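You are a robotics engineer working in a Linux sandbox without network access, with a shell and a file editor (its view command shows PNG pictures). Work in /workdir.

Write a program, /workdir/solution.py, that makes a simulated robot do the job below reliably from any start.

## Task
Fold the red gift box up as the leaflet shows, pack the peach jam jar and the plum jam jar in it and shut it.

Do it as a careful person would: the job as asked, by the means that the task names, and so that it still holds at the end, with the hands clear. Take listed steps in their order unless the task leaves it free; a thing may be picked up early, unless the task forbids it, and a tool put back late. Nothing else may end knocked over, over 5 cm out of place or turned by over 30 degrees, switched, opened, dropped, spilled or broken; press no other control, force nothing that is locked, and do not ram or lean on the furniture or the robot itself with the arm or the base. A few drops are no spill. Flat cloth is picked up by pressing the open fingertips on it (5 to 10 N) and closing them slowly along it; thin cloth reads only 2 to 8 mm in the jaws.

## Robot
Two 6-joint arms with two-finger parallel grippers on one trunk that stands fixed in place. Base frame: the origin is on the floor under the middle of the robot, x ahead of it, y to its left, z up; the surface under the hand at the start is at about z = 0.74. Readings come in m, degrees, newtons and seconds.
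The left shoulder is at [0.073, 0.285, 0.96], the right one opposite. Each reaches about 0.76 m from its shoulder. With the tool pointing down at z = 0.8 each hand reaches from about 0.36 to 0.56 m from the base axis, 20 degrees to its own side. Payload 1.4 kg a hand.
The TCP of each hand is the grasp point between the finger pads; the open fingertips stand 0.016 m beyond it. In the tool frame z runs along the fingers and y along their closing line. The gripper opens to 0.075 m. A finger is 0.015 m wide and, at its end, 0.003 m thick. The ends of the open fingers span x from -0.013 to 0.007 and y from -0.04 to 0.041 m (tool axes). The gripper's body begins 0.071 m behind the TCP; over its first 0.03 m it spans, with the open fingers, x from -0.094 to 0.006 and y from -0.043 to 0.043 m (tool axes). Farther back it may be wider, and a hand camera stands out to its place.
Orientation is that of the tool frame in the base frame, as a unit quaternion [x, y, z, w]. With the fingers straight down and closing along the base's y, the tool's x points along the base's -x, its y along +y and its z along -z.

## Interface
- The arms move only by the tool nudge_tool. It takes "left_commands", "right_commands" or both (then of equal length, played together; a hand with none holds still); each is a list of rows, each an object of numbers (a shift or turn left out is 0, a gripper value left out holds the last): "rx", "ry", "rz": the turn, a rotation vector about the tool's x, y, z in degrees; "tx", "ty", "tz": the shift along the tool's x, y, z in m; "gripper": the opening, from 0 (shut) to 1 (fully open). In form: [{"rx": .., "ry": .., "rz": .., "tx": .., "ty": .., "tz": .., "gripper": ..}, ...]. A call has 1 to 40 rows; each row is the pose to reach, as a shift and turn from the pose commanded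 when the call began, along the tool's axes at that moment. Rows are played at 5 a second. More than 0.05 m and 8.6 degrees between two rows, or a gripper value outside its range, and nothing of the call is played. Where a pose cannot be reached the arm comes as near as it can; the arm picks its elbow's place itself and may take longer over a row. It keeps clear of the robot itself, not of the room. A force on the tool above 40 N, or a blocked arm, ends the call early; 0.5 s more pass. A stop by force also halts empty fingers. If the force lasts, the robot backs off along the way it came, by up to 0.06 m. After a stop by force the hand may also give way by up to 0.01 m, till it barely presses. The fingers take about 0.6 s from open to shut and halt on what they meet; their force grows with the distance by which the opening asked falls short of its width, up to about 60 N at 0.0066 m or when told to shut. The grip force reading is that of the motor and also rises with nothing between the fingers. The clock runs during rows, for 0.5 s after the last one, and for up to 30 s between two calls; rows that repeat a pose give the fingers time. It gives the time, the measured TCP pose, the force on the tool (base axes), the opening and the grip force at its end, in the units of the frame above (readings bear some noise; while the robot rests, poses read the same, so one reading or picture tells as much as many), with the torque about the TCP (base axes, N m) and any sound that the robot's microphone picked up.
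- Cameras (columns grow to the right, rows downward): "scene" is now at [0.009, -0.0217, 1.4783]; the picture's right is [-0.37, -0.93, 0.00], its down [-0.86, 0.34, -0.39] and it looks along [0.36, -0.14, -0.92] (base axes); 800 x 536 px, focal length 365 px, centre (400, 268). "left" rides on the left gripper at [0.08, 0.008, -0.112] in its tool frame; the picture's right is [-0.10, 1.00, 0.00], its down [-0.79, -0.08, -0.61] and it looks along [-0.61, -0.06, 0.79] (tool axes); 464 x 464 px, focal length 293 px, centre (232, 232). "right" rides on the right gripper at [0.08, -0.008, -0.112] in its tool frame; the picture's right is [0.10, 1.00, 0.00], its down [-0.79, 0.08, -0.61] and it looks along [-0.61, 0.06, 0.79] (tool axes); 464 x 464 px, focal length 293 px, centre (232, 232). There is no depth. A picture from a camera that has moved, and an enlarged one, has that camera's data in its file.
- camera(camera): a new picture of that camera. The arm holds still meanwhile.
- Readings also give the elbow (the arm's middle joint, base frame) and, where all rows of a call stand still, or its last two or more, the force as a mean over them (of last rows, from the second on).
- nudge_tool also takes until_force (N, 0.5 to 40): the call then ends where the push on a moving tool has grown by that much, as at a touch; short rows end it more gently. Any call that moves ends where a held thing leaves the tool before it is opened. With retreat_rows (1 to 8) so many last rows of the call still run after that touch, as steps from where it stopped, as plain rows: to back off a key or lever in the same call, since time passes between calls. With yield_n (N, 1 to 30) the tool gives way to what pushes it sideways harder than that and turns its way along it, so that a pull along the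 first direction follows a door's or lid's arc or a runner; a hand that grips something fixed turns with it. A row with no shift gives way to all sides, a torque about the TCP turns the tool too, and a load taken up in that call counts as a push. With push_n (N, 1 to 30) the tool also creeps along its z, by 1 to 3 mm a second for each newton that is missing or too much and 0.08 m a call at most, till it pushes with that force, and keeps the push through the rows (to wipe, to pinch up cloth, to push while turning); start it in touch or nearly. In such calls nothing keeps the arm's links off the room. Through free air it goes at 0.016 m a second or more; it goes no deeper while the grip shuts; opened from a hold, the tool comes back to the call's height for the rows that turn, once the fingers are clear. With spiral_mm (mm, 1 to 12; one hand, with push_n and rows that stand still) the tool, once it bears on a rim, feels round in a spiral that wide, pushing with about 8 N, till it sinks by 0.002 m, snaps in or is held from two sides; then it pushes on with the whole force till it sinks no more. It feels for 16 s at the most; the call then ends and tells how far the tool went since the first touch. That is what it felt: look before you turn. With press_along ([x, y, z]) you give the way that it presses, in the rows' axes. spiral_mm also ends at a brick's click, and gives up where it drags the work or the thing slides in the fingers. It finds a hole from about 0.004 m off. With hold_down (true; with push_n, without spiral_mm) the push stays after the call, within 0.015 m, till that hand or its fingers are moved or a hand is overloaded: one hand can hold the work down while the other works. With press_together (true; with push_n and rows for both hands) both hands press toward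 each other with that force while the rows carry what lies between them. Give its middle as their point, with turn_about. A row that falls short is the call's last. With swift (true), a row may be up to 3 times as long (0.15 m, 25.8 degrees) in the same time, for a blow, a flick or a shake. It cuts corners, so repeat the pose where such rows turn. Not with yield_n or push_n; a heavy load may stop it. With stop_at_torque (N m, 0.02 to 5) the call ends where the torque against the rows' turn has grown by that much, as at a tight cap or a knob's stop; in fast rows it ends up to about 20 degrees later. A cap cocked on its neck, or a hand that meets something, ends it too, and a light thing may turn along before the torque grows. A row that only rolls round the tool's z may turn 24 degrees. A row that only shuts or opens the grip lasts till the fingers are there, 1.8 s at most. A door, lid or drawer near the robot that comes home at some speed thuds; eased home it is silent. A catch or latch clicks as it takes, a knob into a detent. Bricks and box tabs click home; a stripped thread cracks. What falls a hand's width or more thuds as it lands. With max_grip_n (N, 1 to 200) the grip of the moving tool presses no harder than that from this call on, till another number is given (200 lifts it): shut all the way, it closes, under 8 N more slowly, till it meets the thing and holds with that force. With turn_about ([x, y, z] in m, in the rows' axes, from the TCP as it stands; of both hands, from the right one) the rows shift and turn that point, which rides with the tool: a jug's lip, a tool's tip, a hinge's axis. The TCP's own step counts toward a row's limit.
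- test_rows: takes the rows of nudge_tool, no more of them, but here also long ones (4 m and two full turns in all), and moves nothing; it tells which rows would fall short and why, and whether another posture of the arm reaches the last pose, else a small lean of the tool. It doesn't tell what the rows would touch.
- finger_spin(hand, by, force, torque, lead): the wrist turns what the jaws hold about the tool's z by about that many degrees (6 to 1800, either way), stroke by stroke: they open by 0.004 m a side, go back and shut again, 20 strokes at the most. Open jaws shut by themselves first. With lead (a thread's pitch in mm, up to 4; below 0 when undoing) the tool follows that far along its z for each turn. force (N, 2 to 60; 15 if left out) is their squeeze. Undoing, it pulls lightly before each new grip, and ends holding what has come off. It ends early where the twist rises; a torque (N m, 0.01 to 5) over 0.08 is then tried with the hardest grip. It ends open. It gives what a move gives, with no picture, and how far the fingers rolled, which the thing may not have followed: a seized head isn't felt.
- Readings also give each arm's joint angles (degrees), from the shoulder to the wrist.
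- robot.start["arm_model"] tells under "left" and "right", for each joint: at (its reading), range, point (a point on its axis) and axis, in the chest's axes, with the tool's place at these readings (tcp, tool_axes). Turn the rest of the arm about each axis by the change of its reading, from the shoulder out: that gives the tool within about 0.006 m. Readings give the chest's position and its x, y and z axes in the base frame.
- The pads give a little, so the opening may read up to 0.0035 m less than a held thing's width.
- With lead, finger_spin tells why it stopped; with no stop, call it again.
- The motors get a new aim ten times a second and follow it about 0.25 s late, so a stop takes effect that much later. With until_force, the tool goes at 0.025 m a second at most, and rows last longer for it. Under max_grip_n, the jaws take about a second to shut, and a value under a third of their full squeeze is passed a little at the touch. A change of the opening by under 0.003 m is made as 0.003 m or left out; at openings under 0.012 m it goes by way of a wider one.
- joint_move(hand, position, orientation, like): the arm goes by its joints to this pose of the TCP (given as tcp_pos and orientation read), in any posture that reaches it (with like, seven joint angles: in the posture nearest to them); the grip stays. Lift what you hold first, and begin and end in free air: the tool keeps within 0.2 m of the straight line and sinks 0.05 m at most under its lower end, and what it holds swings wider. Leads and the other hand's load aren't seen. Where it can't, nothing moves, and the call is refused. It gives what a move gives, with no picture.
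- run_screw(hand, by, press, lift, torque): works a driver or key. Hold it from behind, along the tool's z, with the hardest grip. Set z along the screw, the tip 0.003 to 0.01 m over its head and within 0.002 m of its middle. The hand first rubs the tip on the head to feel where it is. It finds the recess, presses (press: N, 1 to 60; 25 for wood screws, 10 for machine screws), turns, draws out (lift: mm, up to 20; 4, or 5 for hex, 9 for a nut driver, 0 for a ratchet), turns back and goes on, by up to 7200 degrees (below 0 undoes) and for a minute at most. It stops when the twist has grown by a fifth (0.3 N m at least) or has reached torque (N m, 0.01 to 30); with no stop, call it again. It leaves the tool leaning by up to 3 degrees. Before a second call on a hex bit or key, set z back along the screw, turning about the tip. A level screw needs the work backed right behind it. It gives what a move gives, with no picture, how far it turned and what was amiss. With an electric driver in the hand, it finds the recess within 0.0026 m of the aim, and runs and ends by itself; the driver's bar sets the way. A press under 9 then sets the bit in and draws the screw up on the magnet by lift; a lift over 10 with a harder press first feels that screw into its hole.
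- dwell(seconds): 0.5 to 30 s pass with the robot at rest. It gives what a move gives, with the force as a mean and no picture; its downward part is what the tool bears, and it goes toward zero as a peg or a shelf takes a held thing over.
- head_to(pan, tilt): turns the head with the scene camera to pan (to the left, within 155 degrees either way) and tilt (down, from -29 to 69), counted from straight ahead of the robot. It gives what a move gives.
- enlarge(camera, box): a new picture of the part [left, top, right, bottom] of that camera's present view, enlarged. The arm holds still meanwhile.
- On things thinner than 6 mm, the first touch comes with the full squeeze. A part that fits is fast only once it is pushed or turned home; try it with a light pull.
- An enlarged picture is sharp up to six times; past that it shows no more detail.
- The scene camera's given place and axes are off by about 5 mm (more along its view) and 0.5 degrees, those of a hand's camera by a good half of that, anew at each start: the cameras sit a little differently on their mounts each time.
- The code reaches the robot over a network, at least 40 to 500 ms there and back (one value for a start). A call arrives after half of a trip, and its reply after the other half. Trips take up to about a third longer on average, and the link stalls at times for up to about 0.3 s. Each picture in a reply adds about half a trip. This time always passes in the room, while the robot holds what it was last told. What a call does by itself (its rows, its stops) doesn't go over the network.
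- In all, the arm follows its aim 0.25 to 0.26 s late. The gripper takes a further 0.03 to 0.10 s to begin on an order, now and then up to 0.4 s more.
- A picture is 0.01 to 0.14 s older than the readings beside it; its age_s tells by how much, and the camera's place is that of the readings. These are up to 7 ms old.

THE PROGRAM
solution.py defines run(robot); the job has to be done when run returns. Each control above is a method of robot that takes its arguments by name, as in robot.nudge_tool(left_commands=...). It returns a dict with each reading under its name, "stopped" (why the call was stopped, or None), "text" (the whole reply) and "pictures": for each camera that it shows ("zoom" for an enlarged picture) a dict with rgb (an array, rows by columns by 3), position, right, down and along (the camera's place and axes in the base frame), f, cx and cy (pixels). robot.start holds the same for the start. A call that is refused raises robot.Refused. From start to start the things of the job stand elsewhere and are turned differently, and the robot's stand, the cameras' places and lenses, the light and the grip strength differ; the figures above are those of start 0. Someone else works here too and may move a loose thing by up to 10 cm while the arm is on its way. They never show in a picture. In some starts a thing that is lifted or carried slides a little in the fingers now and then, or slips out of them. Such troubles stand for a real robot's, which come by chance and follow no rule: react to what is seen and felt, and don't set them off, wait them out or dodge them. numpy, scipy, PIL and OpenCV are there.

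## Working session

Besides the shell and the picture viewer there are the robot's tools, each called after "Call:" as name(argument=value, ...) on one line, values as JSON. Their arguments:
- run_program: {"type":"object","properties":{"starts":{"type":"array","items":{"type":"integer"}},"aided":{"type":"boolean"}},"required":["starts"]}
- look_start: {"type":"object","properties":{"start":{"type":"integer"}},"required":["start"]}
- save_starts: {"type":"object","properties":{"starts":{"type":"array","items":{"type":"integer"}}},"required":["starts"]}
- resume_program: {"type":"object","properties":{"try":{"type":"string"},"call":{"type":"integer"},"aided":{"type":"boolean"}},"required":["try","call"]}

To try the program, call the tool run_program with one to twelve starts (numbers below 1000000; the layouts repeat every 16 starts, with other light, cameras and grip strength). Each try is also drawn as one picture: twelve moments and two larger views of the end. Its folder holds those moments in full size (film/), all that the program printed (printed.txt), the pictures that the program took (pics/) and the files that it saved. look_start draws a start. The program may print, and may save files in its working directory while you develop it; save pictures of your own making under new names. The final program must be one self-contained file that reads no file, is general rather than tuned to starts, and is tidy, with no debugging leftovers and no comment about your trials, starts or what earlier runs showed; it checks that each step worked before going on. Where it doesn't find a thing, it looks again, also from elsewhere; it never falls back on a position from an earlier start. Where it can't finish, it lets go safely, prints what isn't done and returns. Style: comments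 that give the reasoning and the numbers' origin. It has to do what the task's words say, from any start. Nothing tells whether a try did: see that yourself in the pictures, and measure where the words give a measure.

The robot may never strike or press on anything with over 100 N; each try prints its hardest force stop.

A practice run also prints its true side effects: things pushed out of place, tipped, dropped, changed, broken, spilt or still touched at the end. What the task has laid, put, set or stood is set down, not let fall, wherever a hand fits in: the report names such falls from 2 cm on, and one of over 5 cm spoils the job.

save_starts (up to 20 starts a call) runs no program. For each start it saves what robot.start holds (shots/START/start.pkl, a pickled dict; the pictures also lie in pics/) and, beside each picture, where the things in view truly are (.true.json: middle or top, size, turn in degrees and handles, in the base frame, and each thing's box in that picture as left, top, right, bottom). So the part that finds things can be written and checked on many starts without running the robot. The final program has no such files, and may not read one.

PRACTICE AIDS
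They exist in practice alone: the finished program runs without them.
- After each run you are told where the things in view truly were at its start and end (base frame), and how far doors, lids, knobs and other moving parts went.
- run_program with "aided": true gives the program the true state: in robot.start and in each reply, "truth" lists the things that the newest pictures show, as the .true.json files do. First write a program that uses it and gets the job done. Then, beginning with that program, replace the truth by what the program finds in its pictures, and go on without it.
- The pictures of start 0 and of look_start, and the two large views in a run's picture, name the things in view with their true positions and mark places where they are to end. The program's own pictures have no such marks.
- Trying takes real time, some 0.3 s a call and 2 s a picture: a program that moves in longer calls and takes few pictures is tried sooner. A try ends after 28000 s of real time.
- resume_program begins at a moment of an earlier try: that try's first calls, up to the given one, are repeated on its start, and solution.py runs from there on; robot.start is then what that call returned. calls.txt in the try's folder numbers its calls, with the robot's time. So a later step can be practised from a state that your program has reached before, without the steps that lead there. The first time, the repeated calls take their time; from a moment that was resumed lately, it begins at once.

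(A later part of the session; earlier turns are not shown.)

```bash
cd /workdir && cat dev/core.py
```

```text
from functools import lru_cache
from math import cos, radians, sin

import numpy as np
import cv2
from scipy.spatial.transform import Rotation

# Lengths are in mm, angles in degrees and forces in N throughout.
X, Y, Z = np.eye(3)
TABLE = 740.0
SIDE = {'left': -1, 'right': 1}
OTHER = {'left': 'right', 'right': 'left'}


    """A planned motion cannot be played."""


class Failed(Exception):
    """A step did not give the result that it should."""


# ---------------------------------------------------------------- geometry

def sind(a):
    return sin(radians(a))


def cosd(a):
    return cos(radians(a))


def wrap(a):
    return (a + 180) % 360 - 180


def unit(v):
    return np.asarray(v, float) / np.linalg.norm(v)


def cross(a, b):
    return np.array([a[1] * b[2] - a[2] * b[1], a[2] * b[0] - a[0] * b[2], a[0] * b[1] - a[1] * b[0]])


def turn(axis, deg):
    x, y, z = axis.tolist()
    c, s = cosd(deg), sind(deg)
    k = 1 - c
    return np.array([[c + k * x * x, k * x * y - s * z, k * x * z + s * y],
                     [k * x * y + s * z, c + k * y * y, k * y * z - s * x],
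                     [k * x * z - s * y, k * y * z + s * x, c + k * z * z]])


def rotvec(R):
    return np.degrees(Rotation.from_matrix(R).as_rotvec())


def spin(w):
    size = np.linalg.norm(w)
    return turn(np.asarray(w) / size, size) if size > 1e-9 else np.eye(3)


def upright(camera):
    """Tool axes with the fingers straight down and the camera on the given side."""
    return np.c_[camera, cross(-Z, camera), -Z]


# ---------------------------------------------------------------- the box
# The blank's outline, measured in enlarged pictures. u runs along the front wall, v from the
# front wall to the lid. Each panel: name, parent, a point and the axis of its crease, outline.

CARD = 3.0


def panel_table():
    def whole(half):
        return half + [(-u, v) for u, v in half[::-1]]

    ear = [(90, 59.5), (138, 59.5), (142, 63.5), (142, 106.5), (117.3, 120.7), (90, 122.3)]
    wing = [(82, 127.2), (91, 128.3), (100, 131.5), (108.5, 136.8), (121, 147), (131.5, 160),
            (140.6, 173.2), (140.6, 207.2), (82, 228)]
    tuck = [(77.2, 234.3), (77.2, 275), (75.9, 282.4), (70.8, 290), (63.9, 294.8), (55.8, 296.5)]
    table = [('floor', None, (0, 0), X, whole([(93.3, -56.5), (93.3, 56.5)])),
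             ('front', 'floor', (0, -56.5), -X, whole([(90, -56.5), (90, -124.4)])),
             ('back', 'floor', (0, 56.5), X, whole([(90, 56.5), (90, 124.6)])),
             ('lid', 'back', (0, 124.6), X, whole([(82.3, 124.6), (82.3, 234.3)])),
             ('tuck', 'lid', (0, 234.3), X, whole(tuck))]
    for side, s in SIDE.items():
        for name, parent, u, outline in (
                ('front ear', 'front', 90, [(u, -v) for u, v in ear]),
                ('back ear', 'back', 90, ear),
                ('outer', 'floor', 93.3, [(93.3, -58.3), (161.3, -58.3), (161.3, 58.3), (93.3, 58.3)]),
                ('top', side + ' outer', 161.3, [(161.3, -54), (168.1, -53.7), (168.1, 53.7), (161.3, 54)]),
                ('inner', side + ' top', 168.1, [(168.1, -53.7), (233.6, -50.6), (233.6, 50.6), (168.1, 53.7)]),
                ('wing', 'lid', 82, wing)):
            table.append((side + ' ' + name, parent, (u * s, 0), -s * Y, [(s * a, b) for a, b in outline]))
    return table


def sides_of(outline):
    """Outward normals and offsets of a convex outline's sides, padded to twelve."""
    a = np.array(outline, float)
    d = np.roll(a, -1, 0) - a
    n = np.c_[d[:, 1], -d[:, 0]] / np.linalg.norm(d, axis=1)[:, None]
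    n *= np.sign(((a - a.mean(0)) * n).sum(1))[:, None]
    return np.resize(np.c_[n, (a * n).sum(1)], (12, 3))


PANELS = panel_table()
PANEL = {p[0]: i for i, p in enumerate(PANELS)}
PARENT = [PANEL.get(p[1]) for p in PANELS]
HINGE = np.array([(*p[2], CARD / 2) for p in PANELS])
AXIS = np.array([p[3] for p in PANELS])
OUTLINE = [np.array(p[4], float) for p in PANELS]
SIDES = np.array([sides_of(p[4]) for p in PANELS])


def rest_angle(most):
    """Where a crease comes to rest: it is elastic up to 13 degrees and keeps 58 % of the rest."""
    return np.sign(most) * 0.58 * max(abs(most) - 13, 0)


class Box:
    """The floor's place and all crease angles. Never changed; the methods give new ones."""

    def __init__(self, R, t, angles=None):
        self.R, self.t = R, np.array(t, float)
        self.angles = np.zeros(len(PANELS)) if angles is None else angles
        self.U, self.V = R[:, 0], R[:, 1]
        self.yaw = np.degrees(np.arctan2(R[1, 0], R[0, 0]))
        self._frames = None

    def __getitem__(self, name):
        return self.angles[PANEL[name]]

    def frames(self):
        """For each panel the rotation and shift from blank coordinates to the base frame."""
        if self._frames is None:
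            R, t = [self.R], [self.t]
            for i in range(1, len(PANELS)):
                r, j = turn(AXIS[i], self.angles[i]), PARENT[i]
                R.append(R[j] @ r)
                t.append(t[j] + R[j] @ (HINGE[i] - r @ HINGE[i]))
            self._frames = np.array(R), np.array(t)
        return self._frames

    def at(self, u, v, z=0.0, on='floor'):
        R, t = self.frames()
        return R[PANEL[on]] @ (u, v, z) + t[PANEL[on]]

    def axes(self, name):
        return self.frames()[0][PANEL[name]]

    def folded(self, changes):
        angles = self.angles.copy()
        for name, angle in changes.items():
            angles[PANEL[name]] = angle
        return Box(self.R, self.t, angles)

    def placed(self, x, y, yaw):
        return Box(turn(Z, yaw), (x, y, TABLE), self.angles)

    def turned(self, R, about):
        return Box(R @ self.R, about + R @ (self.t - about), self.angles)

    def corners(self):
        R, t = self.frames()
        return np.vstack([o @ R[i][:, :2].T + t[i] for i, o in enumerate(OUTLINE)])

    def distance(self, points):
        """Distance of each point from the nearest panel."""
        R, t = self.frames()
        local = (points - t[:, None]) @ R
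        beside = (local[..., :2] @ SIDES[..., :2].transpose(0, 2, 1) - SIDES[:, None, :, 2]).max(2)
        above = np.abs(local[..., 2] - CARD / 2) - CARD / 2
        return np.hypot(np.maximum(beside, 0), np.maximum(above, 0)).min(0)


# ---------------------------------------------------------------- the arms
# Link lengths and joint ranges are those of robot.start["arm_model"]. Poses here are those of
# the fingertips, TIP beyond the TCP.

TIP = 16.0
FLANGE = np.array([[0, 0, 1.0], [0, 1, 0], [-1, 0, 0]])
WRIST_TO_TIP = np.array([44, 0, 166.4 + TIP])
LOWEST = np.array([-148, -88, 2, -88, 2, -118.0])
HIGHEST = np.array([173, 118, 175, 88, 178, 118.0])
MASS = np.array([1.2, 0.9, 0.4, 0.35, 0.7])
STIFFNESS = np.radians([80, 80, 80, 10, 10, 10.0])   # N m per degree of lag behind the command
FLEX = np.array([0.05, 0.05, 0.12, 0.7, 0.3, 0])     # degrees per N m that the readings miss


def chain(hand, q):
    """Fingertip, tool axes, and a point and the axis of each joint."""
    s = SIDE[hand]
    p, R, points, axes = np.array([60, -300 * s, 960.0]), np.eye(3), [], []
    links = ((s * Z, 0, (20, 0, 0)), (Y, 0, (0, 0, 264)), (Y, -90, (245, 0, 60)), (Y, 0, (73.9, 0, 0)),
             (-s * Z, -90, (0, 0, 0)), (s * X, 0, (0, 0, 0)))
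    for angle, (axis, zero, link) in zip(q, links):
        points.append(p)
        axes.append(R @ axis)
        R = R @ turn(axis, angle + zero)
        p = p + R @ link
    R = R @ FLANGE
    return p + R @ WRIST_TO_TIP, R, np.array(points), np.array(axes)


def joints(hand, p, R):
    """Joint angles for a fingertip pose, elbow up."""
    s = SIDE[hand]
    wrist = p - R @ WRIST_TO_TIP - (60, -300 * s, 960)
    heading = np.arctan2(wrist[1], wrist[0])
    M = turn(Z, -np.degrees(heading)) @ R @ FLANGE.T
    yaw, pitch = np.arcsin(np.clip(M[1, 0], -1, 1)), np.arctan2(-M[2, 0], M[0, 0])
    roll = np.arctan2(-M[1, 2], M[1, 1])
    out, up = np.hypot(*wrist[:2]) - 20 - 73.9 * np.cos(pitch), wrist[2] + 73.9 * np.sin(pitch)
    a, b, d = 264, np.hypot(245, 60), np.hypot(out, up)
    if not 40 < d < a + b - 2:
        raise Unfit('out of reach')
    shoulder = np.pi / 2 - np.arctan2(up, out) - np.arccos((a * a + d * d - b * b) / (2 * a * d))
    elbow = np.pi - np.arccos((a * a + b * b - d * d) / (2 * a * b)) + np.arctan2(60, 245)
    return np.degrees([s * heading, shoulder, elbow, pitch - shoulder - elbow + np.pi / 2,
                       np.pi / 2 - s * yaw, s * roll])


def weight_torque(R, points, axes):
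    P = points
    middles = np.array([(P[1] + P[2]) / 2, (P[2] + P[3]) / 2, (P[3] + P[4]) / 2, P[4], P[4] + R[:, 2] * 60])
    first = (0, 0, 1, 2, 3, 4)
    return np.array([cross(MASS[k:] @ (middles[k:] - P[j]), -9.81 * Z) @ axes[j]
                     for j, k in enumerate(first)]) / 1000


# The hand as balls (x, y, z, radius in the fingertip frame), from its pictures: a finger is a
# blade that widens at 42 degrees away from the camera; then come the rail, motor and camera.
FINGER = np.array([(x, r, -d, r) for d, r, xs in (
    (2, 1.6, (4, -5)), (12, 2.2, (3, -5, -13)), (24, 3, (2, -10, -23)), (38, 4.5, (1, -16, -33)),
    (52, 7, (-1, -22, -43)), (64, 9.5, (-4, -28, -52))) for x in xs])
BODY = np.array([(x, y, -84, 14) for x in (-8, -32, -56, -80) for y in (-31, -10, 10, 31)]
                + [(-44, 0, -115, 34), (-44, 0, -145, 38), (10, 0, -130, 12), (32, 0, -132, 12),
                   (54, 0, -132, 12), (88, 0, -133, 24)])
ARM_RADII = np.array([44, 38, 50, 48, 45, 45, 55, 65, 55, 45, 45, 45, 45.0])
# How many of the balls, from the first on, may touch things: none, the fingers, or the palm too.
NOTHING, BLADES, PALM = 0, 2 * len(FINGER), 2 * len(FINGER) + 16


@lru_cache(64)
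def shape(hand, *angles_and_opening):
    """Middles and radii of the balls that fill an arm."""
    *q, opening = angles_and_opening
    p, R, P, A = chain(hand, q)
    one = FINGER + (0, opening / 2, 0, 0)
    tool = np.vstack([np.stack([one, one * (1, -1, 1, 1)], 1).reshape(-1, 4), BODY])
    f = np.linspace(0, 1, 6)[:, None]
    middles = np.vstack([p + tool[:, :3] @ R.T, P[4], P[4] + cross(P[4] - P[3], A[3]) * 0.96,
                         P[3] + (P[2] - P[3]) * f, P[2] + (P[1] - P[2]) * f[1:]])
    return middles, np.r_[tool[:, 3], ARM_RADII]


class Pose:
    """Fingertip place, tool axes, opening, the force to exert, and the box as it should then be.

    The force acts at the fingertips, or away from them by lever.
    """

    def __init__(self, p, R, opening=0.0, force=(0, 0, 0), box=None, lever=0.0):
        self.p, self.R, self.opening = np.array(p, float), R, opening
        self.force, self.box, self.lever = np.array(force, float), box, lever

    def but(self, shift=0.0, opening=None, force=None, box=None, lever=None):
        return Pose(self.p + shift, self.R, self.opening if opening is None else opening,
                    self.force if force is None else force, box, self.lever if lever is None else lever)

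    def back(self, by, opening=None):
        return self.but(-self.R[:, 2] * by, opening, (0, 0, 0))

    def towards(self, other, f):
        return Pose(self.p + (other.p - self.p) * f, self.R @ spin(rotvec(self.R.T @ other.R) * f),
                    self.opening + (other.opening - self.opening) * f,
                    self.force + (other.force - self.force) * f, other.box if f > 0.5 else self.box,
                    other.lever)


class Arm:
    """Turns wanted true poses into commands, and readings into true poses."""

    def __init__(self, name, reply):
        self.name, self.offsets = name, np.zeros(6)
        self.aim = Pose(np.zeros(3), np.eye(3), reply[name + '_grip_width'] * 1000)
        self.read(reply)
        self.settle()

    def deflection(self, q, pose):
        """What the true joint angles have over the read ones, and the joints' load."""
        p, R, points, axes = chain(self.name, q)
        load = np.cross(axes, p + pose.lever - points) @ pose.force / 1000
        return self.offsets + FLEX * (weight_torque(R, points, axes) - load), load

    def read(self, reply):
        R = Rotation.from_quat(reply[self.name + '_orientation']).as_matrix()
        self.q = joints(self.name, np.array(reply[self.name + '_tcp_pos']) * 1000 + R[:, 2] * TIP, R)
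        self.force = np.array(reply[self.name + '_wrist_force'])
        self.width = reply[self.name + '_grip_width'] * 1000
        self.p, self.R = chain(self.name, self.q + self.deflection(self.q, self.aim)[0])[:2]

    def settle(self):
        """After a stop the robot makes the measured pose its command."""
        self.command, self.aim = self.q, Pose(self.p, self.R, self.aim.opening)

    def solve(self, pose):
        """True and commanded joint angles. The soft joints push by lagging behind the command."""
        q = joints(self.name, pose.p, pose.R)
        extra, load = self.deflection(q, pose)
        return q, q - extra + load / STIFFNESS

    def rows(self, poses, step, deg):
        out, before, (p0, R0) = [], self.aim, chain(self.name, self.command)[:2]
        for pose in poses:
            end = self.solve(pose)
            p1, R1 = chain(self.name, end[1])[:2]
            count = int(max(np.linalg.norm(p1 - p0) / step, np.linalg.norm(rotvec(R0.T @ R1)) / deg)) + 1
            for i in range(1, count):
                between = before.towards(pose, i / count)
                out.append((between, *self.solve(between)))
            out.append((pose, *end))
            before, p0, R0 = pose, p1, R1
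        return out

    def encode(self, rows):
        p0, R0 = chain(self.name, self.command)[:2]
        out = []
        for pose, _, command in rows:
            p, R = chain(self.name, command)[:2]
            shift = R0.T @ (p - R[:, 2] * TIP - p0 + R0[:, 2] * TIP) / 1000
            values = (*shift, *rotvec(R0.T @ R), np.clip(pose.opening / 75, 0, 1))
            out.append(dict(zip(('tx', 'ty', 'tz', 'rx', 'ry', 'rz', 'gripper'), map(float, values))))
        return out

    def swing(self, poses):
        """Way points that join the poses by turning the joints evenly."""
        out, q0 = [], joints(self.name, self.aim.p, self.aim.R)
        for pose in poses:
            q1 = joints(self.name, pose.p, pose.R)
            count = int((np.abs(q1 - q0) / (5, 5, 5, 6, 6, 7)).max()) + 1
            out += [Pose(*chain(self.name, q0 + (q1 - q0) * i / count)[:2], pose.opening)
                    for i in range(1, count + 1)]
            q0 = q1
        return out


PARK = {name: Pose((270, -470 * s, 955), upright(turn(Z, -20 * s) @ -X)) for name, s in SIDE.items()}
JAR_RADIUS, JAR_HEIGHT = 27.0, 42.0


class Bot:
    """Both arms and what is known of the table. Every step is rehearsed before it is played."""

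    def __init__(self, robot):
        self.robot, self.reply = robot, robot.start
        self.arms = {name: Arm(name, robot.start) for name in SIDE}
        self.box, self.jars, self.room = None, {}, 580.0
        self.rehearsing = False
        self.heard = ''

    def first(self, step, options):
        """Plays step(*option) with the first option that passes a quick and a full rehearsal."""
        why, mode = 'no option', self.rehearsing
        for option in options:
            saved = [dict(vars(a)) for a in self.arms.values()], self.box, self.jars
            for self.rehearsing in [mode] if mode else ['quick', 'full']:
                try:
                    result, why = step(*option), None
                except Unfit as error:
                    why = str(error)
                if mode and not why:
                    return result
                for arm, state in zip(self.arms.values(), saved[0]):
                    vars(arm).update(state)
                self.box, self.jars = saved[1:]
                if why:
                    break
            self.rehearsing = mode
            trace(self, step, option, why)
            if not why:
                return step(*option)
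        raise Unfit(why)

    def check(self, state, moving, box, touch):
        """Raises Unfit if the arms in this state would meet anything."""
        slack = 0 if self.rehearsing else 1
        true = {n: shape(n, *q, pose.opening) for n, (pose, q, _) in state.items()}
        told = {n: shape(n, *command, pose.opening) for n, (pose, _, command) in state.items()}
        for n in moving:
            _, q, command = state[n]
            if min((command - LOWEST).min(), (HIGHEST - command).min()) < 4 - 4 * slack:
                raise Unfit('joint limit')
            # The robot keeps commanded poses out of its own body, x < 158 below z = 888.
            c, r = (a[:-9] for a in told[n])
            if (np.hypot(np.maximum(c[:, 0] - 158, 0), np.maximum(c[:, 2] - 888, 0)) - 0.85 * r).min() < -8 * slack:
                raise Unfit('own body')
            if not self.rehearsing:
                continue
            # A joint that lags by some 12 degrees counts as blocked.
            if np.abs(command + self.arms[n].offsets - q).max() > 11.3:
                raise Unfit('wrist load')
            c, r = (a[touch:] for a in true[n])
            if (c[:, 2] - r).min() < TABLE + 2:
                raise Unfit('table')
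            if (c[:, 0] + r - 0.2 * (c[:, 2] - TABLE)).max() > self.room:
                raise Unfit('leaflet')
            if box and (box.distance(c) - r).min() < (0.5 if touch else 4):
                raise Unfit('box')
            for jar in self.jars.values():
                beside = np.hypot(*(c - jar)[:, :2].T) - JAR_RADIUS
                if (np.hypot(np.maximum(beside, 0), np.maximum(c[:, 2] - jar[2] - JAR_HEIGHT, 0)) - r).min() < 5:
                    raise Unfit('jar')
        for shapes in (true, told):
            (a, ra), (b, rb) = shapes.values()
            if (np.linalg.norm(a[:, None] - b, axis=2) - ra[:, None] - rb).min() < 8 - 16 * slack:
                raise Unfit('other arm')

    def move(self, paths, step=20, deg=6, touch=BLADES, **options):
        """Plays a list of poses for each hand named in paths, in step with each other."""
        if self.rehearsing:
            step, deg = (40, 15) if touch else (25, 12)
        rows = {n: self.arms[n].rows(poses, step, deg) for n, poses in paths.items()}
        count = max(len(r) for r in rows.values())
        rows = {n: r + r[-1:] * (count - len(r)) for n, r in rows.items()}
        state = {n: (a.aim, joints(n, a.aim.p, a.aim.R), a.command) for n, a in self.arms.items()}
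        box = self.box
        for i in range(count):
            for n in rows:
                state[n] = rows[n][i]
                box = state[n][0].box or box
            self.check(state, rows, box, touch)
        for i in range(0, count, 40):
            part = {n: r[i:i + 40] for n, r in rows.items()}
            orders = {} if self.rehearsing else {n + '_commands': self.arms[n].encode(r) for n, r in part.items()}
            for n, r in part.items():
                arm = self.arms[n]
                arm.aim, arm.command = r[-1][0].but(), r[-1][2]
                arm.p, arm.R, arm.width = arm.aim.p, arm.aim.R, max(arm.aim.opening, CARD)
            if orders:
                self.note(self.robot.nudge_tool(**orders, **options), part)
        self.box = box

    def note(self, reply, moved=()):
        self.reply = reply
        self.heard += reply['text']
        for arm in self.arms.values():
            arm.read(reply)
        spy(self, reply)
        if moved and (reply['stopped'] or 'out of reach' in reply['text']):
            for n in SIDE if reply['stopped'] else moved:
                self.arms[n].settle()
            raise Failed(reply['stopped'] or 'the arm fell short')

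    def go(self, n, poses, **options):
        self.move({n: poses}, **options)

    def travel(self, n, goal):
        """Takes a free hand through the air, over whatever is in the way."""
        arm, out = self.arms[n], -Y * SIDE[n]
        if self.rehearsing == 'quick':
            arm.aim, arm.command = goal, arm.solve(goal)[1]
            return self.go(n, [goal], touch=NOTHING)
        here = arm.aim.but(opening=min(arm.aim.opening, goal.opening), force=(0, 0, 0))
        routes = [[goal], [goal.but(Z * 35), goal], [here.but(Z * 45), goal.but(Z * 45), goal],
                  [here.back(40), goal.back(40), goal], [here.back(40), goal.but(out * 90 + Z * 40), goal],
                  [here.but(out * 90 + Z * 40), goal.but(Z * 35), goal],
                  [here.but(out * 110 + Z * 20), goal.but(out * 110 + Z * 20), goal],
                  [here.but(Z * 60), PARK[n], goal.back(50), goal],
                  [here.back(50), PARK[n], goal.but(out * 90 + Z * 30), goal]]
        self.first(lambda via: self.go(n, arm.swing(via), step=48, deg=8.3, touch=NOTHING), [(r,) for r in routes])

    def park(self, *names):
        for n in names or SIDE:
            if np.linalg.norm(self.arms[n].aim.p - PARK[n].p) > 1:
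                self.travel(n, PARK[n])

    def anchor(self, n):
        """Makes the robot's command for this arm the one that is kept here."""
        q = self.arms[n].command
        p, R = chain(n, q)[:2]
        self.note(self.robot.joint_move(hand=n, position=((p - R[:, 2] * TIP) / 1000).tolist(),
                                        orientation=Rotation.from_matrix(R).as_quat().tolist(),
                                        like=[float(a) for a in (*q[:2], 0, *q[2:])]))
```

```bash
cd /workdir && cat dev/steps.py
```

```text
# ---------------------------------------------------------------- ways of touching the card

def leaning(camera, toward, lean):
    """Tool axes for a hand whose wrist leans toward a level direction."""
    return turn(cross(Z, toward), lean) @ upright(camera)


def heel(R, opening=0.0):
    """How far the lowest corner of the fingertips (11 by 3 mm each) lies below their middle."""
    return 5.5 * abs(R[2, 0]) + (3 + opening / 2) * abs(R[2, 1])


def level(v):
    return unit(v * (1, 1, 0))


def hands_along(direction):
    """Both hands, first the one on whose side this direction points."""
    return ('left', 'right') if direction[1] > 0 else ('right', 'left')


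def stances(n):
    """Ways for a hand to press on the card while its wrist leaves room for the other one."""
    own = -Y * SIDE[n]
    out = [turn(Z, -a * SIDE[n]) @ own for a in (40, 10, -20)]
    return ([(leaning(o, o, 32), 40) for o in out] + [(leaning(-X, own, 30), 0)]
            + [(leaning(o, o, 20), 40) for o in out] + [(leaning(-X, own, 15), 0)])


def brace(b, n, spot, R, opening, force=16):
    """Pins the blank to the table."""
    rest = Pose(spot + Z * (CARD + heel(R, opening)), R, opening)
    b.travel(n, rest.but(Z * 25))
    b.go(n, [rest.but(Z * 5), rest.but(-Z, force=-2 * Z), rest.but(force=-force * Z)], step=6)
    show(b, n, 'brace')


def unbrace(b, n):
    free = b.arms[n].aim.but(force=(0, 0, 0))
    b.go(n, [free, free.but(Z * 30)], step=25)


def braced(b, n, poses, **options):
    """Moves one hand while the bracing one resists 40 % of its level push.

    The table's friction takes the rest. Without that share the soft bracing arm would give way.
    """
    hold = b.arms[OTHER[n]].aim
    poses = [row[0] for row in b.arms[n].rows(poses, options.pop('step', 12), 7)]
    b.move({n: poses, OTHER[n]: [hold.but(force=hold.force * Z - 0.4 * p.force * (1, 1, 0)) for p in poses]},
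           step=48, deg=8.4, **options)


def steadied(b, n, poses, share, **options):
    """Moves one hand while the other one, which has the work in its grip, resists that push."""
    hold = b.arms[OTHER[n]].aim
    poses = [row[0] for row in b.arms[n].rows(poses, 12, 7)]
    b.move({n: poses, OTHER[n]: [hold.but(force=-share * p.force, lever=p.p - hold.p) for p in poses]},
           step=48, deg=8.4, **options)


def crease_moment(name, angle):
    """N mm to bend a crease: it yields at 13 degrees, with 1.15 for each mm of its length."""
    return 1.15 * np.ptp(OUTLINE[PANEL[name]] @ AXIS[PANEL[name]][:2]) * min(angle / 13, 1)


def swung(axis, angle):
    """The directions along a panel, away from its crease, and of its inner face."""
    along = cross(Z, axis) * cosd(angle) + Z * sind(angle)
    return along, cross(axis, along)


def lift_edge(b, n, name, crease, width, camera, pitch, push):
    """Raises a flat panel by friction on its edge, far enough for the crease to keep a gap.

    One pad, down on the table, pushes the edge toward the crease and carries it up some 30 degrees.
    A lean of 10 degrees keeps the other finger above the card.
    """
    axis = b.box.R @ AXIS[PANEL[name]]
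    out = cross(Z, axis)
    R = turn(axis, -10) @ leaning(camera, camera, pitch)
    pad = R[:, 1] * np.sign(R[:, 1] @ out) * 20

    def at(angle, gap=0.0, up=0.0, push=0.0, down=0.0):
        along, inward = swung(axis, angle)
        force = inward * crease_moment(name, angle) / width * (push > 0) - along * push - Z * down
        return Pose(crease + along * width + out * gap + Z * (heel(R) + up) - pad, R, 40, force)

    b.travel(n, at(0, 7, 20))
    b.go(n, [at(0, 7, 4)] + [at(0, 7, -1, down=1.5)] * 2, step=5)
    felt = np.clip(b.arms[n].p[2] - at(0).p[2], -3, 5)
    braced(b, n, [at(0, 0, felt, f, 2) for f in np.linspace(1, push, 8)] + [at(0, 0, felt, push, 1)]
           + [at(a, 0, felt, push) for a in range(0, 39, 2)] + [at(38, 0, felt, push)])
    show(b, n, 'lifted')
    braced(b, n, [at(a, 0, felt, f) for a, f in zip((30, 22, 16, 14), np.linspace(push, 0, 5)[1:])] + [at(14, 10, 12)])
    show(b, n, 'let go')


def fold_over(b, n, name, crease, width, camera, pitch, most, press):
    """Wedges the shut fingers under a raised edge and folds the panel right over.

    The fingers lean 30 degrees all the way: first their back carries the edge, pushing it toward
    the crease so that it cannot slide off; from 60 degrees on their tip pushes the panel's face.
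    """
    box, axis = b.box, b.box.R @ AXIS[PANEL[name]]
    R = turn(axis, -30) @ leaning(camera, camera, pitch)
    ahead = turn(axis, -30) @ -Z
    under = cross(axis, ahead)

    def at(angle, gap=0.0, force=0.0):
        along, inward = swung(axis, angle)
        edge = crease + Z * CARD / 2 + along * width - inward * CARD / 2
        if angle < 60:
            p = edge + ahead * 16 + under * (4.6 + gap)
        else:
            p = edge - along * 16 - inward * (gap + 3 * abs(inward @ under))
        p[2] = max(p[2], TABLE + heel(R))
        return Pose(p, R, 0, force * (inward - along * np.interp(angle, (25, 60, 110), (1.2, 0.25, 0))),
                    box.folded({name: angle}))

    start = max(box[name], 8)
    b.travel(n, at(start, 14).but(Z * 25))
    b.go(n, [at(start, 14), at(start), at(start, force=1.5)], step=8)
    bend = crease_moment(name, 90) / (width - 12)
    braced(b, n, [at(a, 0, np.interp(a, (0, 13, 130, most), (0, bend, bend, press * 0.7)))
                  for a in np.arange(start + 4, most, 6)] + [at(most, 0, press)] * 3)
    show(b, n, 'flat')
    rest = rest_angle(most)
    back = [at(a, 0, bend * (a - rest) / (most - rest)) for a in np.arange(most - 10, rest, -12)]
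    braced(b, n, back + [at(rest, 6), at(rest, 12).but(Z * 30, box=box.folded({name: rest}))])
    show(b, n, 'rest')


def astride(box, name, u, v, side, pitch):
    """The fingertips at a point of a standing panel, one on each face, the wrist leaning along it."""
    camera = side * cross(Z, level(box.axes(name)[:, 2]))
    return Pose(box.at(u, v, CARD / 2, name), leaning(camera, camera, pitch))


def pinch(b, n, pose, opening=30, depth=45, grip=50):
    b.travel(n, pose.back(depth, opening))
    b.go(n, [pose.but(opening=opening)], step=12)
    b.go(n, [pose] * 3, max_grip_n=grip)
    show(b, n, 'pinched')


def unpinch(b, n, opening=26, back=50):
    held = b.arms[n].aim
    b.go(n, [held.but(force=held.force / 2)] + [held.back(0, opening)] * 3 + [held.back(back, opening)],
         max_grip_n=200)


def carried(grip, before, after, force=(0, 0, 0), on='floor'):
    """The pose of a hand that holds a panel fast while the box goes from one state to another."""
    (R0, t0), (R1, t1) = ((box.axes(on), box.at(0, 0, 0, on)) for box in (before, after))
    Q = R1 @ R0.T
    return Pose(t1 + Q @ (grip.p - t0), Q @ grip.R, grip.opening, force, after)


# ---------------------------------------------------------------- moving things about

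def fitted(b, box):
    """The box moved toward the robot as far as is needed to keep it off the leaflet."""
    over = max(box.corners()[:, 0].max() - (b.room - 10), 0)
    return box.placed(box.t[0] - over, box.t[1], box.yaw)


def slide(b, x, y, yaw):
    """Slides the blank to a place by a panel that stands already, in as many grips as it takes."""

    def stroke(share, name, u, v, n, side, pitch):
        box = b.box
        grip = astride(box, name, u, v, side, pitch)
        change = np.array([goal.t[0] - box.t[0], y - box.t[1], wrap(yaw - box.yaw)])
        count = int(np.abs(change * share / (25, 25, 6)).max()) + 2
        states = [fitted(b, box.placed(*(np.array([*box.t[:2], box.yaw]) + change * f)))
                  for f in np.linspace(0, share, count + 1)[1:]]
        pinch(b, n, grip)
        b.go(n, [carried(grip, box, state) for state in states] * 1, step=15, deg=4)
        show(b, n, 'slid')
        unpinch(b, n)
        b.park(n)

    for _ in range(5):
        goal = fitted(b, b.box.placed(x, y, yaw))
        if np.linalg.norm(goal.t - b.box.t) < 15 and abs(wrap(yaw - b.box.yaw)) < 5:
            return
        handles = [('front', u, -100) for u in (45, -45) if b.box['front'] > 70]
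        handles += [(side + ' back ear', 118 * s, 88) for side, s in SIDE.items()
                    if b.box[side + ' back ear'] > 70 and not handles]
        b.first(stroke, [(share, *handle, n, side, pitch) for share in (1, 0.6, 0.3) for pitch in (0, 15, -15, 30)
                         for handle in handles for n in hands_along(b.box.at(*handle[1:], 0, handle[0]))
                         for side in (1, -1)])
        look(b)
    raise Failed('the blank could not be brought to its place')


def shift_jar(b, name, goal):
    """Sets a jar aside, carrying it just clear of the flat card."""

    def carry(n, heading, pitch):
        camera = turn(Z, heading) @ -X
        R = leaning(camera, camera, pitch)
        start = b.jars[name]
        grip = Pose(start + Z * 12, R, 75)
        b.travel(n, grip.back(60))
        b.jars = {k: p for k, p in b.jars.items() if k != name}
        b.go(n, [grip], step=12)
        b.go(n, [grip.but(opening=0)] * 3, max_grip_n=25)
        show(b, n, 'jar')
        held = grip.but(opening=54)
        b.go(n, [p.but(opening=0) for p in (held.but(Z * 12), held.but(goal - start + Z * 12), held.but(goal - start))],
             step=15)
        down = grip.but(goal - start)
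        b.go(n, [down] * 3 + [down.back(60)], max_grip_n=200)
        b.jars = {**b.jars, name: goal}

    n = hands_along(goal)[0]
    b.first(carry, [(n, heading, pitch) for pitch in (0, 15, -15, 30) for heading in (0, 45, -45, 90, -90)])
    b.park(n)


def clear_jars(b):
    for name, place in b.jars.items():
        aside = np.array([330, np.sign(place[1]) * 450, TABLE])
        if np.linalg.norm(place - aside) > 40:
            shift_jar(b, name, aside)


# ---------------------------------------------------------------- the creases

def raise_panel(b, name, places, width, hold, push, most, press):
    """Lifts a flat panel's edge and folds it over, so that it springs back to upright.

    places are pairs of a point on the crease and a point for the other hand to press on.
    """
    axis = b.box.R @ AXIS[PANEL[name]]
    postures = [(s * axis, pitch) for pitch in (0, 8, -8, 16, -16, 24) for s in (1, -1)]

    def work(spot, anchor, n, R, opening):
        crease = b.box.at(*spot)
        brace(b, OTHER[n], b.box.at(*anchor), R, opening, hold)
        if b.box[name] < 6:
            b.first(lambda *posture: lift_edge(b, n, name, crease, width, *posture, push), postures)
            b.box = b.box.folded({name: 10})
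            glance(b, name)
        if b.box[name] >= 6:
            b.first(lambda *posture: fold_over(b, n, name, crease, width, *posture, most, press), postures)
        else:
            b.go(n, [b.arms[n].aim.but(Z * 30)])
        unbrace(b, OTHER[n])
        b.park(n, OTHER[n])

    hands = hands_along(b.box.at(*places[0][0]) + cross(Z, axis) * width - b.box.at(*places[0][1]))
    b.first(work, [(*place, n, *stance) for n in hands for place in places for stance in stances(OTHER[n])])
    look(b)


def raise_back_ear(b, side):
    s, name = SIDE[side], side + ' back ear'
    for attempt in range(4):
        if b.box[name] > 84:
            return
        raise_panel(b, name, [((90 * s, 82), (u * s, 85)) for u in (-30, -70)], 52, 16, 7 + attempt, 174, 7)
    raise Failed('the %s would not stand up' % name)


def raise_front(b):
    near = -np.sign(b.box.U[0])
    for attempt in range(4):
        if b.box['front'] > 85:
            return
        raise_panel(b, 'front', [((u * near, -56.5), (w * near, 20)) for u, w in ((25, 25), (50, 0))],
                    68, 19, 10.5, 166, 16 + 2 * attempt)
    raise Failed('the front wall would not stand up')


def turn_front_ear(b, side):
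    """Creases a front ear in the air: it is pinched and rolled round its upright hinge."""
    s, name = SIDE[side], side + ' front ear'

    def roll(n, most, facing):
        start = b.box
        box = start.folded({'front': 90})   # the upright fingers draw the wall upright
        grip = astride(box, name, 135 * s, -98, facing * s, 0)
        rest = rest_angle(most) if most > 100 else box[name] + rest_angle(most - box[name])
        pinch(b, n, grip, 34)
        angles = [*np.arange(box[name], most, 7), most, most]
        b.go(n, [carried(grip, box, box.folded({name: a}), on=name) for a in angles], deg=8.3)
        show(b, n, 'rolled')
        b.go(n, [carried(grip, box, box.folded({name: a}), on=name) for a in [*np.arange(most, rest, -7), rest]], deg=8.3)
        unbrace(b, OTHER[n])
        unpinch(b, n, 20)
        b.box = start.folded({name: rest})
        show(b, n, 'rest')

    def work(most, n, hold, R, opening):
        brace(b, OTHER[n], b.box.at(*hold), R, opening, 12)
        b.first(lambda facing: roll(n, most, facing), [(1,), (-1,)])
        b.park(n, OTHER[n])

    for _ in range(4):
        if b.box[name] > 82:
            return
        b.first(work, [(most, side, hold, *stance) for most in (170, 90, 60, 50, 40) if most > b.box[name] + 40
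                       for hold in ((-60 * s, 90), (-60 * s, 170), (-150 * s, 0)) for stance in stances(OTHER[side])[:3]])
        look(b)
    raise Failed('the %s would not stay in' % name)


def raise_back(b, x):
    """Cranks the back wall up by its ears, hand over hand, and keeps hold of it.

    The wall cannot be folded over like the front one, since the lid hangs on it, so it would not
    stay up. A hand turns with its ear, up to a pitch of 50 degrees. The wall is left 2 degrees
    short of upright, so that the wings clear the side walls as these are rolled in.
    """

    def stage(n, pitch, holder):
        box, name = b.box, n + ' back ear'
        grip = astride(box, name, 122 * SIDE[n], 96.5, SIDE[n], pitch)
        most = min(box['back'] + 50 - pitch, 88)
        pinch(b, n, grip, 28)
        if holder:
            b.go(n, [grip.but(force=-3 * Z)])
            unpinch(b, holder)
            b.park(holder)
        shift = np.clip(x - box.t[0], -60, 60)
        states = [box.placed(box.t[0] + shift * f, box.t[1], box.yaw).folded({'back': box['back'] + (most - box['back']) * f})
                  for f in np.linspace(0, 1, 12)]
        b.go(n, [carried(grip, box, fitted(b, state), -6 * Z, 'back') for state in states])
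        show(b, n, 'cranked %.0f' % most)

    n, holder = 'right', None
    while b.box['back'] < 84:
        b.first(stage, [(n, pitch, holder) for pitch in range(int(max(-16, b.box['back'] - 44)), 40, 4)])
        n, holder = OTHER[n], n
        look(b)
    return holder


def roll_side(b, n):
    """Rolls a side wall up and over the ears till its tabs click, and keeps hold of it.

    The other hand holds the box and tips it, so that the fingers get under the flat wall. One
    fingertip then raises the wall and leads the inner wall over the top and down, while the other
    finger keeps the outer wall from springing back. At last the jaws squeeze both together.
    """
    s, m, box = SIDE[n], OTHER[n], b.box
    out, axis = box.U * s, -box.V * s
    hold = b.arms[m].aim

    def work(pitch, steep):
        def at(u, z, lean, opening, force=(0, 0, 0), angles=None):
            """The pose that has the inner finger's tip at this place."""
            late = np.interp(sum(angles[1:]), (40, 130), (0, 1)) if angles else 0
            R = turn(axis, -lean) @ leaning(-box.V, -box.V, pitch + (45 - pitch) * late)
            apart = R[:, 1] * np.sign(R[:, 1] @ out) * (opening / 2 + 1.5)
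            state = box.folded(dict(zip((n + ' outer', n + ' top', n + ' inner'), angles))) if angles else None
            return Pose(box.at(u * s, 8 + 26 * late, z) + apart, R, opening, force, state)

        def leading(outer, over, lean, opening=None):
            """The inner fingertip on the inner wall, which is turned by over from the outer one."""
            angles = (outer, min(over, 90), max(over - 90, 0))
            state = box.folded(dict(zip((n + ' outer', n + ' top', n + ' inner'), angles)))
            face = state.axes(n + ' inner')[:, 2]
            reach = 42
            tip = state.at((168 + reach) * s, 8, 0, n + ' inner') - face * (1.5 + 5.5 * sind(pitch) * abs(face[2]))
            u, _, z = box.R.T @ (tip - box.t) * (s, 1, 1)
            if opening is None:
                opening = max((96.3 - u) / cosd(lean) - 3, 0)
            force = np.interp(over, (10, 25), (1.2, 3))
            return at(u, z, lean, opening, face * force, angles)

        def wedging(outer):
            """The wall's free edge on the back of the shut fingers, 25 mm from their tips."""
            u = 93.3 + 141 * cosd(outer) - 25 * sind(steep) + 4.5 * cosd(steep)
            z = 141 * sind(outer) - 25 * cosd(steep) - 4.5 * sind(steep)
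            return at(u, max(z, 7), steep, 0, -out * 1.0 + Z * 0.6, (outer, 0, 0))

        tipped = box.turned(turn(axis, 5.5), box.at(-93.3 * s, 0))
        b.go(m, [carried(hold, box, tipped, -3 * Z)], deg=2)
        b.travel(n, at(256, 30, steep, 0))
        b.go(n, [at(252, 7, steep, 0), at(220, 7, steep, 0), wedging(12).but(force=(0, 0, 0))], step=8)
        show(b, n, 'under')
        b.go(m, [carried(hold, box, box.folded({n + ' outer': 12}), -8 * Z)], deg=2)
        show(b, n, 'level')
        for part in ([wedging(a) for a in range(14, 90 - steep, 6)],
                     [leading(a, 8, 30, 0) for a in range(95 - steep, 91, 6)],
                     [leading(90, a, 28, np.interp(a, (10, 50), (0, 70))) for a in range(10, 51, 10)],
                     [leading(90, a, 28, np.interp(a, (80, 100), (70, 56))) for a in range(60, 101, 10)],
                     [leading(90, a, np.interp(a, (100, 150), (28, 0))) for a in range(109, 131, 7)],
                     [leading(90, a, np.interp(a, (100, 150), (28, 0))) for a in range(137, 173, 7)]):
            b.go(n, part, step=10, max_grip_n=60)
            show(b, n, 'roll %s' % [round(part[-1].box[n + k]) for k in (' outer', ' top', ' inner')])
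        clamp = at(88.4, 28, 0, 0, angles=(90, 90, 90))
        b.go(n, [clamp] * 5, max_grip_n=60)
        show(b, n, 'clamped')
        b.go(n, [clamp] * 4, max_grip_n=6)
        show(b, n, 'loose')
        press = box.V * 0.25 - Z
        for z, f, lever in ((6, 5, 20), (12, 6, 20), (14, 12, 70), (15, 18, 80), (16, 24, 80)):
            b.go(n, [clamp.but(-Z * z, force=press * f, lever=-clamp.R[:, 2] * lever)] * 3, touch=PALM)
            show(b, n, 'press %d' % f)
        zoom(b, box.at(60 * s, 0, 40), 120)
        b.go(n, [clamp.but(-Z * 12, lever=0)] * 2 + [clamp.but(-Z * 8, 14)] * 3, touch=PALM)
        b.go(n, [clamp.but(-Z * 8)] * 4, max_grip_n=60)
        show(b, n, 'held')

    b.first(work, [(pitch, steep) for pitch in (26, 30, 22, 35) for steep in (40, 32)])


def seat_wall(b, n):
    """Presses on a side wall's top, which drives its tabs fully into their slots."""

    def work(pitch, lean):
        box = b.box
        R = turn(box.V * SIDE[n], lean) @ leaning(-box.V, -box.V, pitch)
        brace(b, n, box.at(88.5 * SIDE[n], -10, 68), R, 0, 12)
        unbrace(b, n)

    b.first(work, [(pitch, lean) for lean in (8, 0) for pitch in (15, 22, 30)])
    b.park(n)


# ---------------------------------------------------------------- packing and shutting

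def pack_jar(b, name, n):
    """Sets a jar into this hand's half of the box. The hand leans back from the standing lid."""

    def carry(pitch, heading):
        box, start = b.box, b.jars[name]
        camera = turn(Z, heading * SIDE[n]) @ -X
        grip = Pose(start + Z * 15, leaning(camera, camera, pitch), 75)
        down = Pose(box.at(31 * SIDE[n], 0, CARD + 15), leaning(-box.V, -box.V, pitch))
        b.travel(n, grip.back(60))
        b.jars = {k: p for k, p in b.jars.items() if k != name}
        b.go(n, [grip], step=12)
        b.go(n, [grip.but(opening=0)] * 3, max_grip_n=30)
        show(b, n, 'jar')
        beside = down.but(box.U * SIDE[n] * 150 - box.V * 30 + Z * 10)
        b.go(n, [grip.but(Z * 13, 0), beside], step=20, deg=5)
        show(b, n, 'beside')
        b.go(n, [beside.but(Z * 72), down.but(Z * 82), down.but(Z * 82)], step=18)
        show(b, n, 'above')
        b.go(n, [down.but(Z * 8), down.but(Z * 4), down.but(-Z, force=-2 * Z), down.but(-Z, force=-2 * Z)], step=12)
        show(b, n, 'down')
        b.go(n, [down.but(opening=63)] * 3 + [down.but(Z * 70 - box.V * 15, 63)], step=15, max_grip_n=200)
        show(b, n, 'out')

    b.first(carry, [(pitch, heading) for pitch in (26, 32, 38) for heading in (0, -30, 30, -60)])
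    b.park(n)


def on_face(box, name, u, v, R, opening, finger, force=0.0):
    """The pose that has one fingertip, the one toward finger, on a panel's outer face."""
    face = box.axes(name)[:, 2]
    tip = box.at(u, v, 0, name) - face * (5.5 * abs(R[:, 0] @ face) + 1.5 * abs(R[:, 1] @ face))
    return Pose(tip - R[:, 1] * np.sign(R[:, 1] @ finger) * (opening / 2 + 1.5), R, opening, face * force, box)


def fork(box, name, u, v, R, margin, force):
    """One fingertip pushes a flap of the lid; the other one stays a margin behind the lid."""
    inward = box.axes('lid')[:, 2]
    shut = on_face(box, name, u, v, R, 0, inward)
    opening = max(((shut.p - box.at(0, 180, 0, 'lid')) @ inward + margin) / abs(R[:, 1] @ inward), 0)
    pose = on_face(box, name, u, v, R, opening, inward, force)
    return pose.but(force=pose.force - inward * min(pose.force @ inward, 0) * (margin < 3), box=box)


def from_side(box, n, steep, facing):
    """Tool axes for a hand that lies in the lid's plane and points inward and toward its hinge."""
    out, up, inward = (box.axes('lid') * (SIDE[n], 1, 1)).T
    ahead, closing = -out * cosd(steep) - up * sind(steep), inward * facing * SIDE[n]
    return np.c_[cross(closing, ahead), closing, ahead]


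def fold_wing(b, n, steep, facing):
    """Leads a wing round its crease and clamps it flat on the lid."""
    s, name, box = SIDE[n], n + ' wing', b.box
    R, inward = from_side(box, n, steep, facing), box.axes('lid')[:, 2]

    def at(angle, force=2.6):
        pose = fork(box.folded({name: angle}), name, 127 * s, 190, R, np.interp(angle, (105, 135), (16, 0)), force)
        return pose.but(inward * np.interp(angle, (0, 20, 90, 135), (0, 5, 5, 0)), box=pose.box)

    start = at(box[name], 0)
    b.travel(n, start.but(-inward * 16).back(45))
    b.go(n, [start.but(-inward * 16), start.but(-inward * 3)], step=12)
    for part in np.array_split(np.arange(box[name] + 5, 165, 6), 6):
        steadied(b, n, [at(a) for a in part], 0.8, max_grip_n=50)
        show(b, n, 'wing %.0f' % part[-1])
    steadied(b, n, [Pose(box.at(40 * s, 190, 5, 'lid'), R, 0, box=box.folded({name: 172}))] * 4, 0)
    show(b, n, 'wing flat')
    zoom(b, box.at(0, 56, 120), 170)


def lower_lid(b, angle, names):
    box = b.box
    states = [box.folded({'lid': a}) for a in np.linspace(box['lid'], angle, int((angle - box['lid']) / 4) + 2)[1:]]
    b.move({n: [carried(b.arms[n].aim, box, state, b.arms[n].aim.force, 'lid') for state in states] for n in names})


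def free_wing(b, n):
    """Draws a hand out sideways; the wing springs into the box."""
    loose, out = b.arms[n].aim.but(opening=20, force=(0, 0, 0)), b.box.U * SIDE[n]
    b.go(n, [loose] * 2 + [loose.but(out * 75, box=b.box.folded({n + ' wing': 92}))], step=12, max_grip_n=200)
    show(b, n, 'wing free')


def shut_lid(b, n):
    m = OTHER[n]
    postures = [(steep, facing) for steep in (30, 40, 20, 50) for facing in (-1, 1)]

    def hold(*posture):
        pinch(b, m, Pose(b.box.at(66 * SIDE[m], 205, CARD / 2, 'lid'), from_side(b.box, m, *posture)), 36, 70)

    def first_wing(*posture):
        fold_wing(b, n, *posture)
        unpinch(b, m, 32, 85)
        b.first(second_wing, postures)

    def second_wing(*posture):
        fold_wing(b, m, *posture)
        lower_lid(b, 47, SIDE)
        show(b, n, 'lowered')
        zoom(b, b.box.at(0, 0, 100), 170)
        free_wing(b, m)
        b.first(tuck, [(pitch, facing) for pitch in (15, 25, 0) for facing in (1, -1)])

    def tuck(pitch, facing):
        box, own = b.box, b.box.U * SIDE[m]
        R = turn(box.U, 18) @ leaning(own * facing, own, pitch)
        u = 42 * SIDE[m]

        def at(angle, force=4.6, margin=14):
            return fork(box.folded({'tuck': angle}), 'tuck', u, 273, R, margin, force)

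        b.travel(m, at(0, 0).but(Z * 30))
        b.go(m, [at(0, 0).but(Z * 4)], step=10)
        for part in np.array_split(np.arange(6, 119, 7), 3):
            steadied(b, m, [at(a) for a in part], 1)
            show(b, m, 'tuck %.0f' % part[-1])
        steadied(b, m, [at(118, 6)] * 2, 1)
        show(b, m, 'tuck stop')
        steadied(b, m, [at(116, 6, 7), at(116, 5, 3)] + [at(116, 0, 0).but(opening=at(116, 0, -3).opening, force=R[:, 2] * 3)] * 2, 0.5)
        show(b, m, 'forked')
        b.go(n, [b.arms[n].aim.but(force=(0, 0, 0))])
        zoom(b, b.box.at(0, 0, 100), 170)
        free_wing(b, n)
        lower_lid(b, 65, [m])
        show(b, m, 'tuck in')
        zoom(b, b.box.at(0, 0, 100), 170)
        b.go(m, [on_face(b.box.folded({'lid': a, 'tuck': 90 + (90 - a) * 0.7}), 'lid', u, 200, R, 66, box.V, f)
                 for a, f in ((66, 3), (68, 3), (72, 4), (77, 4), (82, 4), (86, 5), (90, 6), (90, 10), (90, 12), (90, 12))])
        show(b, m, 'pressed')
        unbrace(b, m)
        show(b, m, 'left')
        b.park()

    b.first(hold, [(steep, facing) for steep in (45, 35) for facing in (-1, 1)])
    b.first(first_wing, postures)
```

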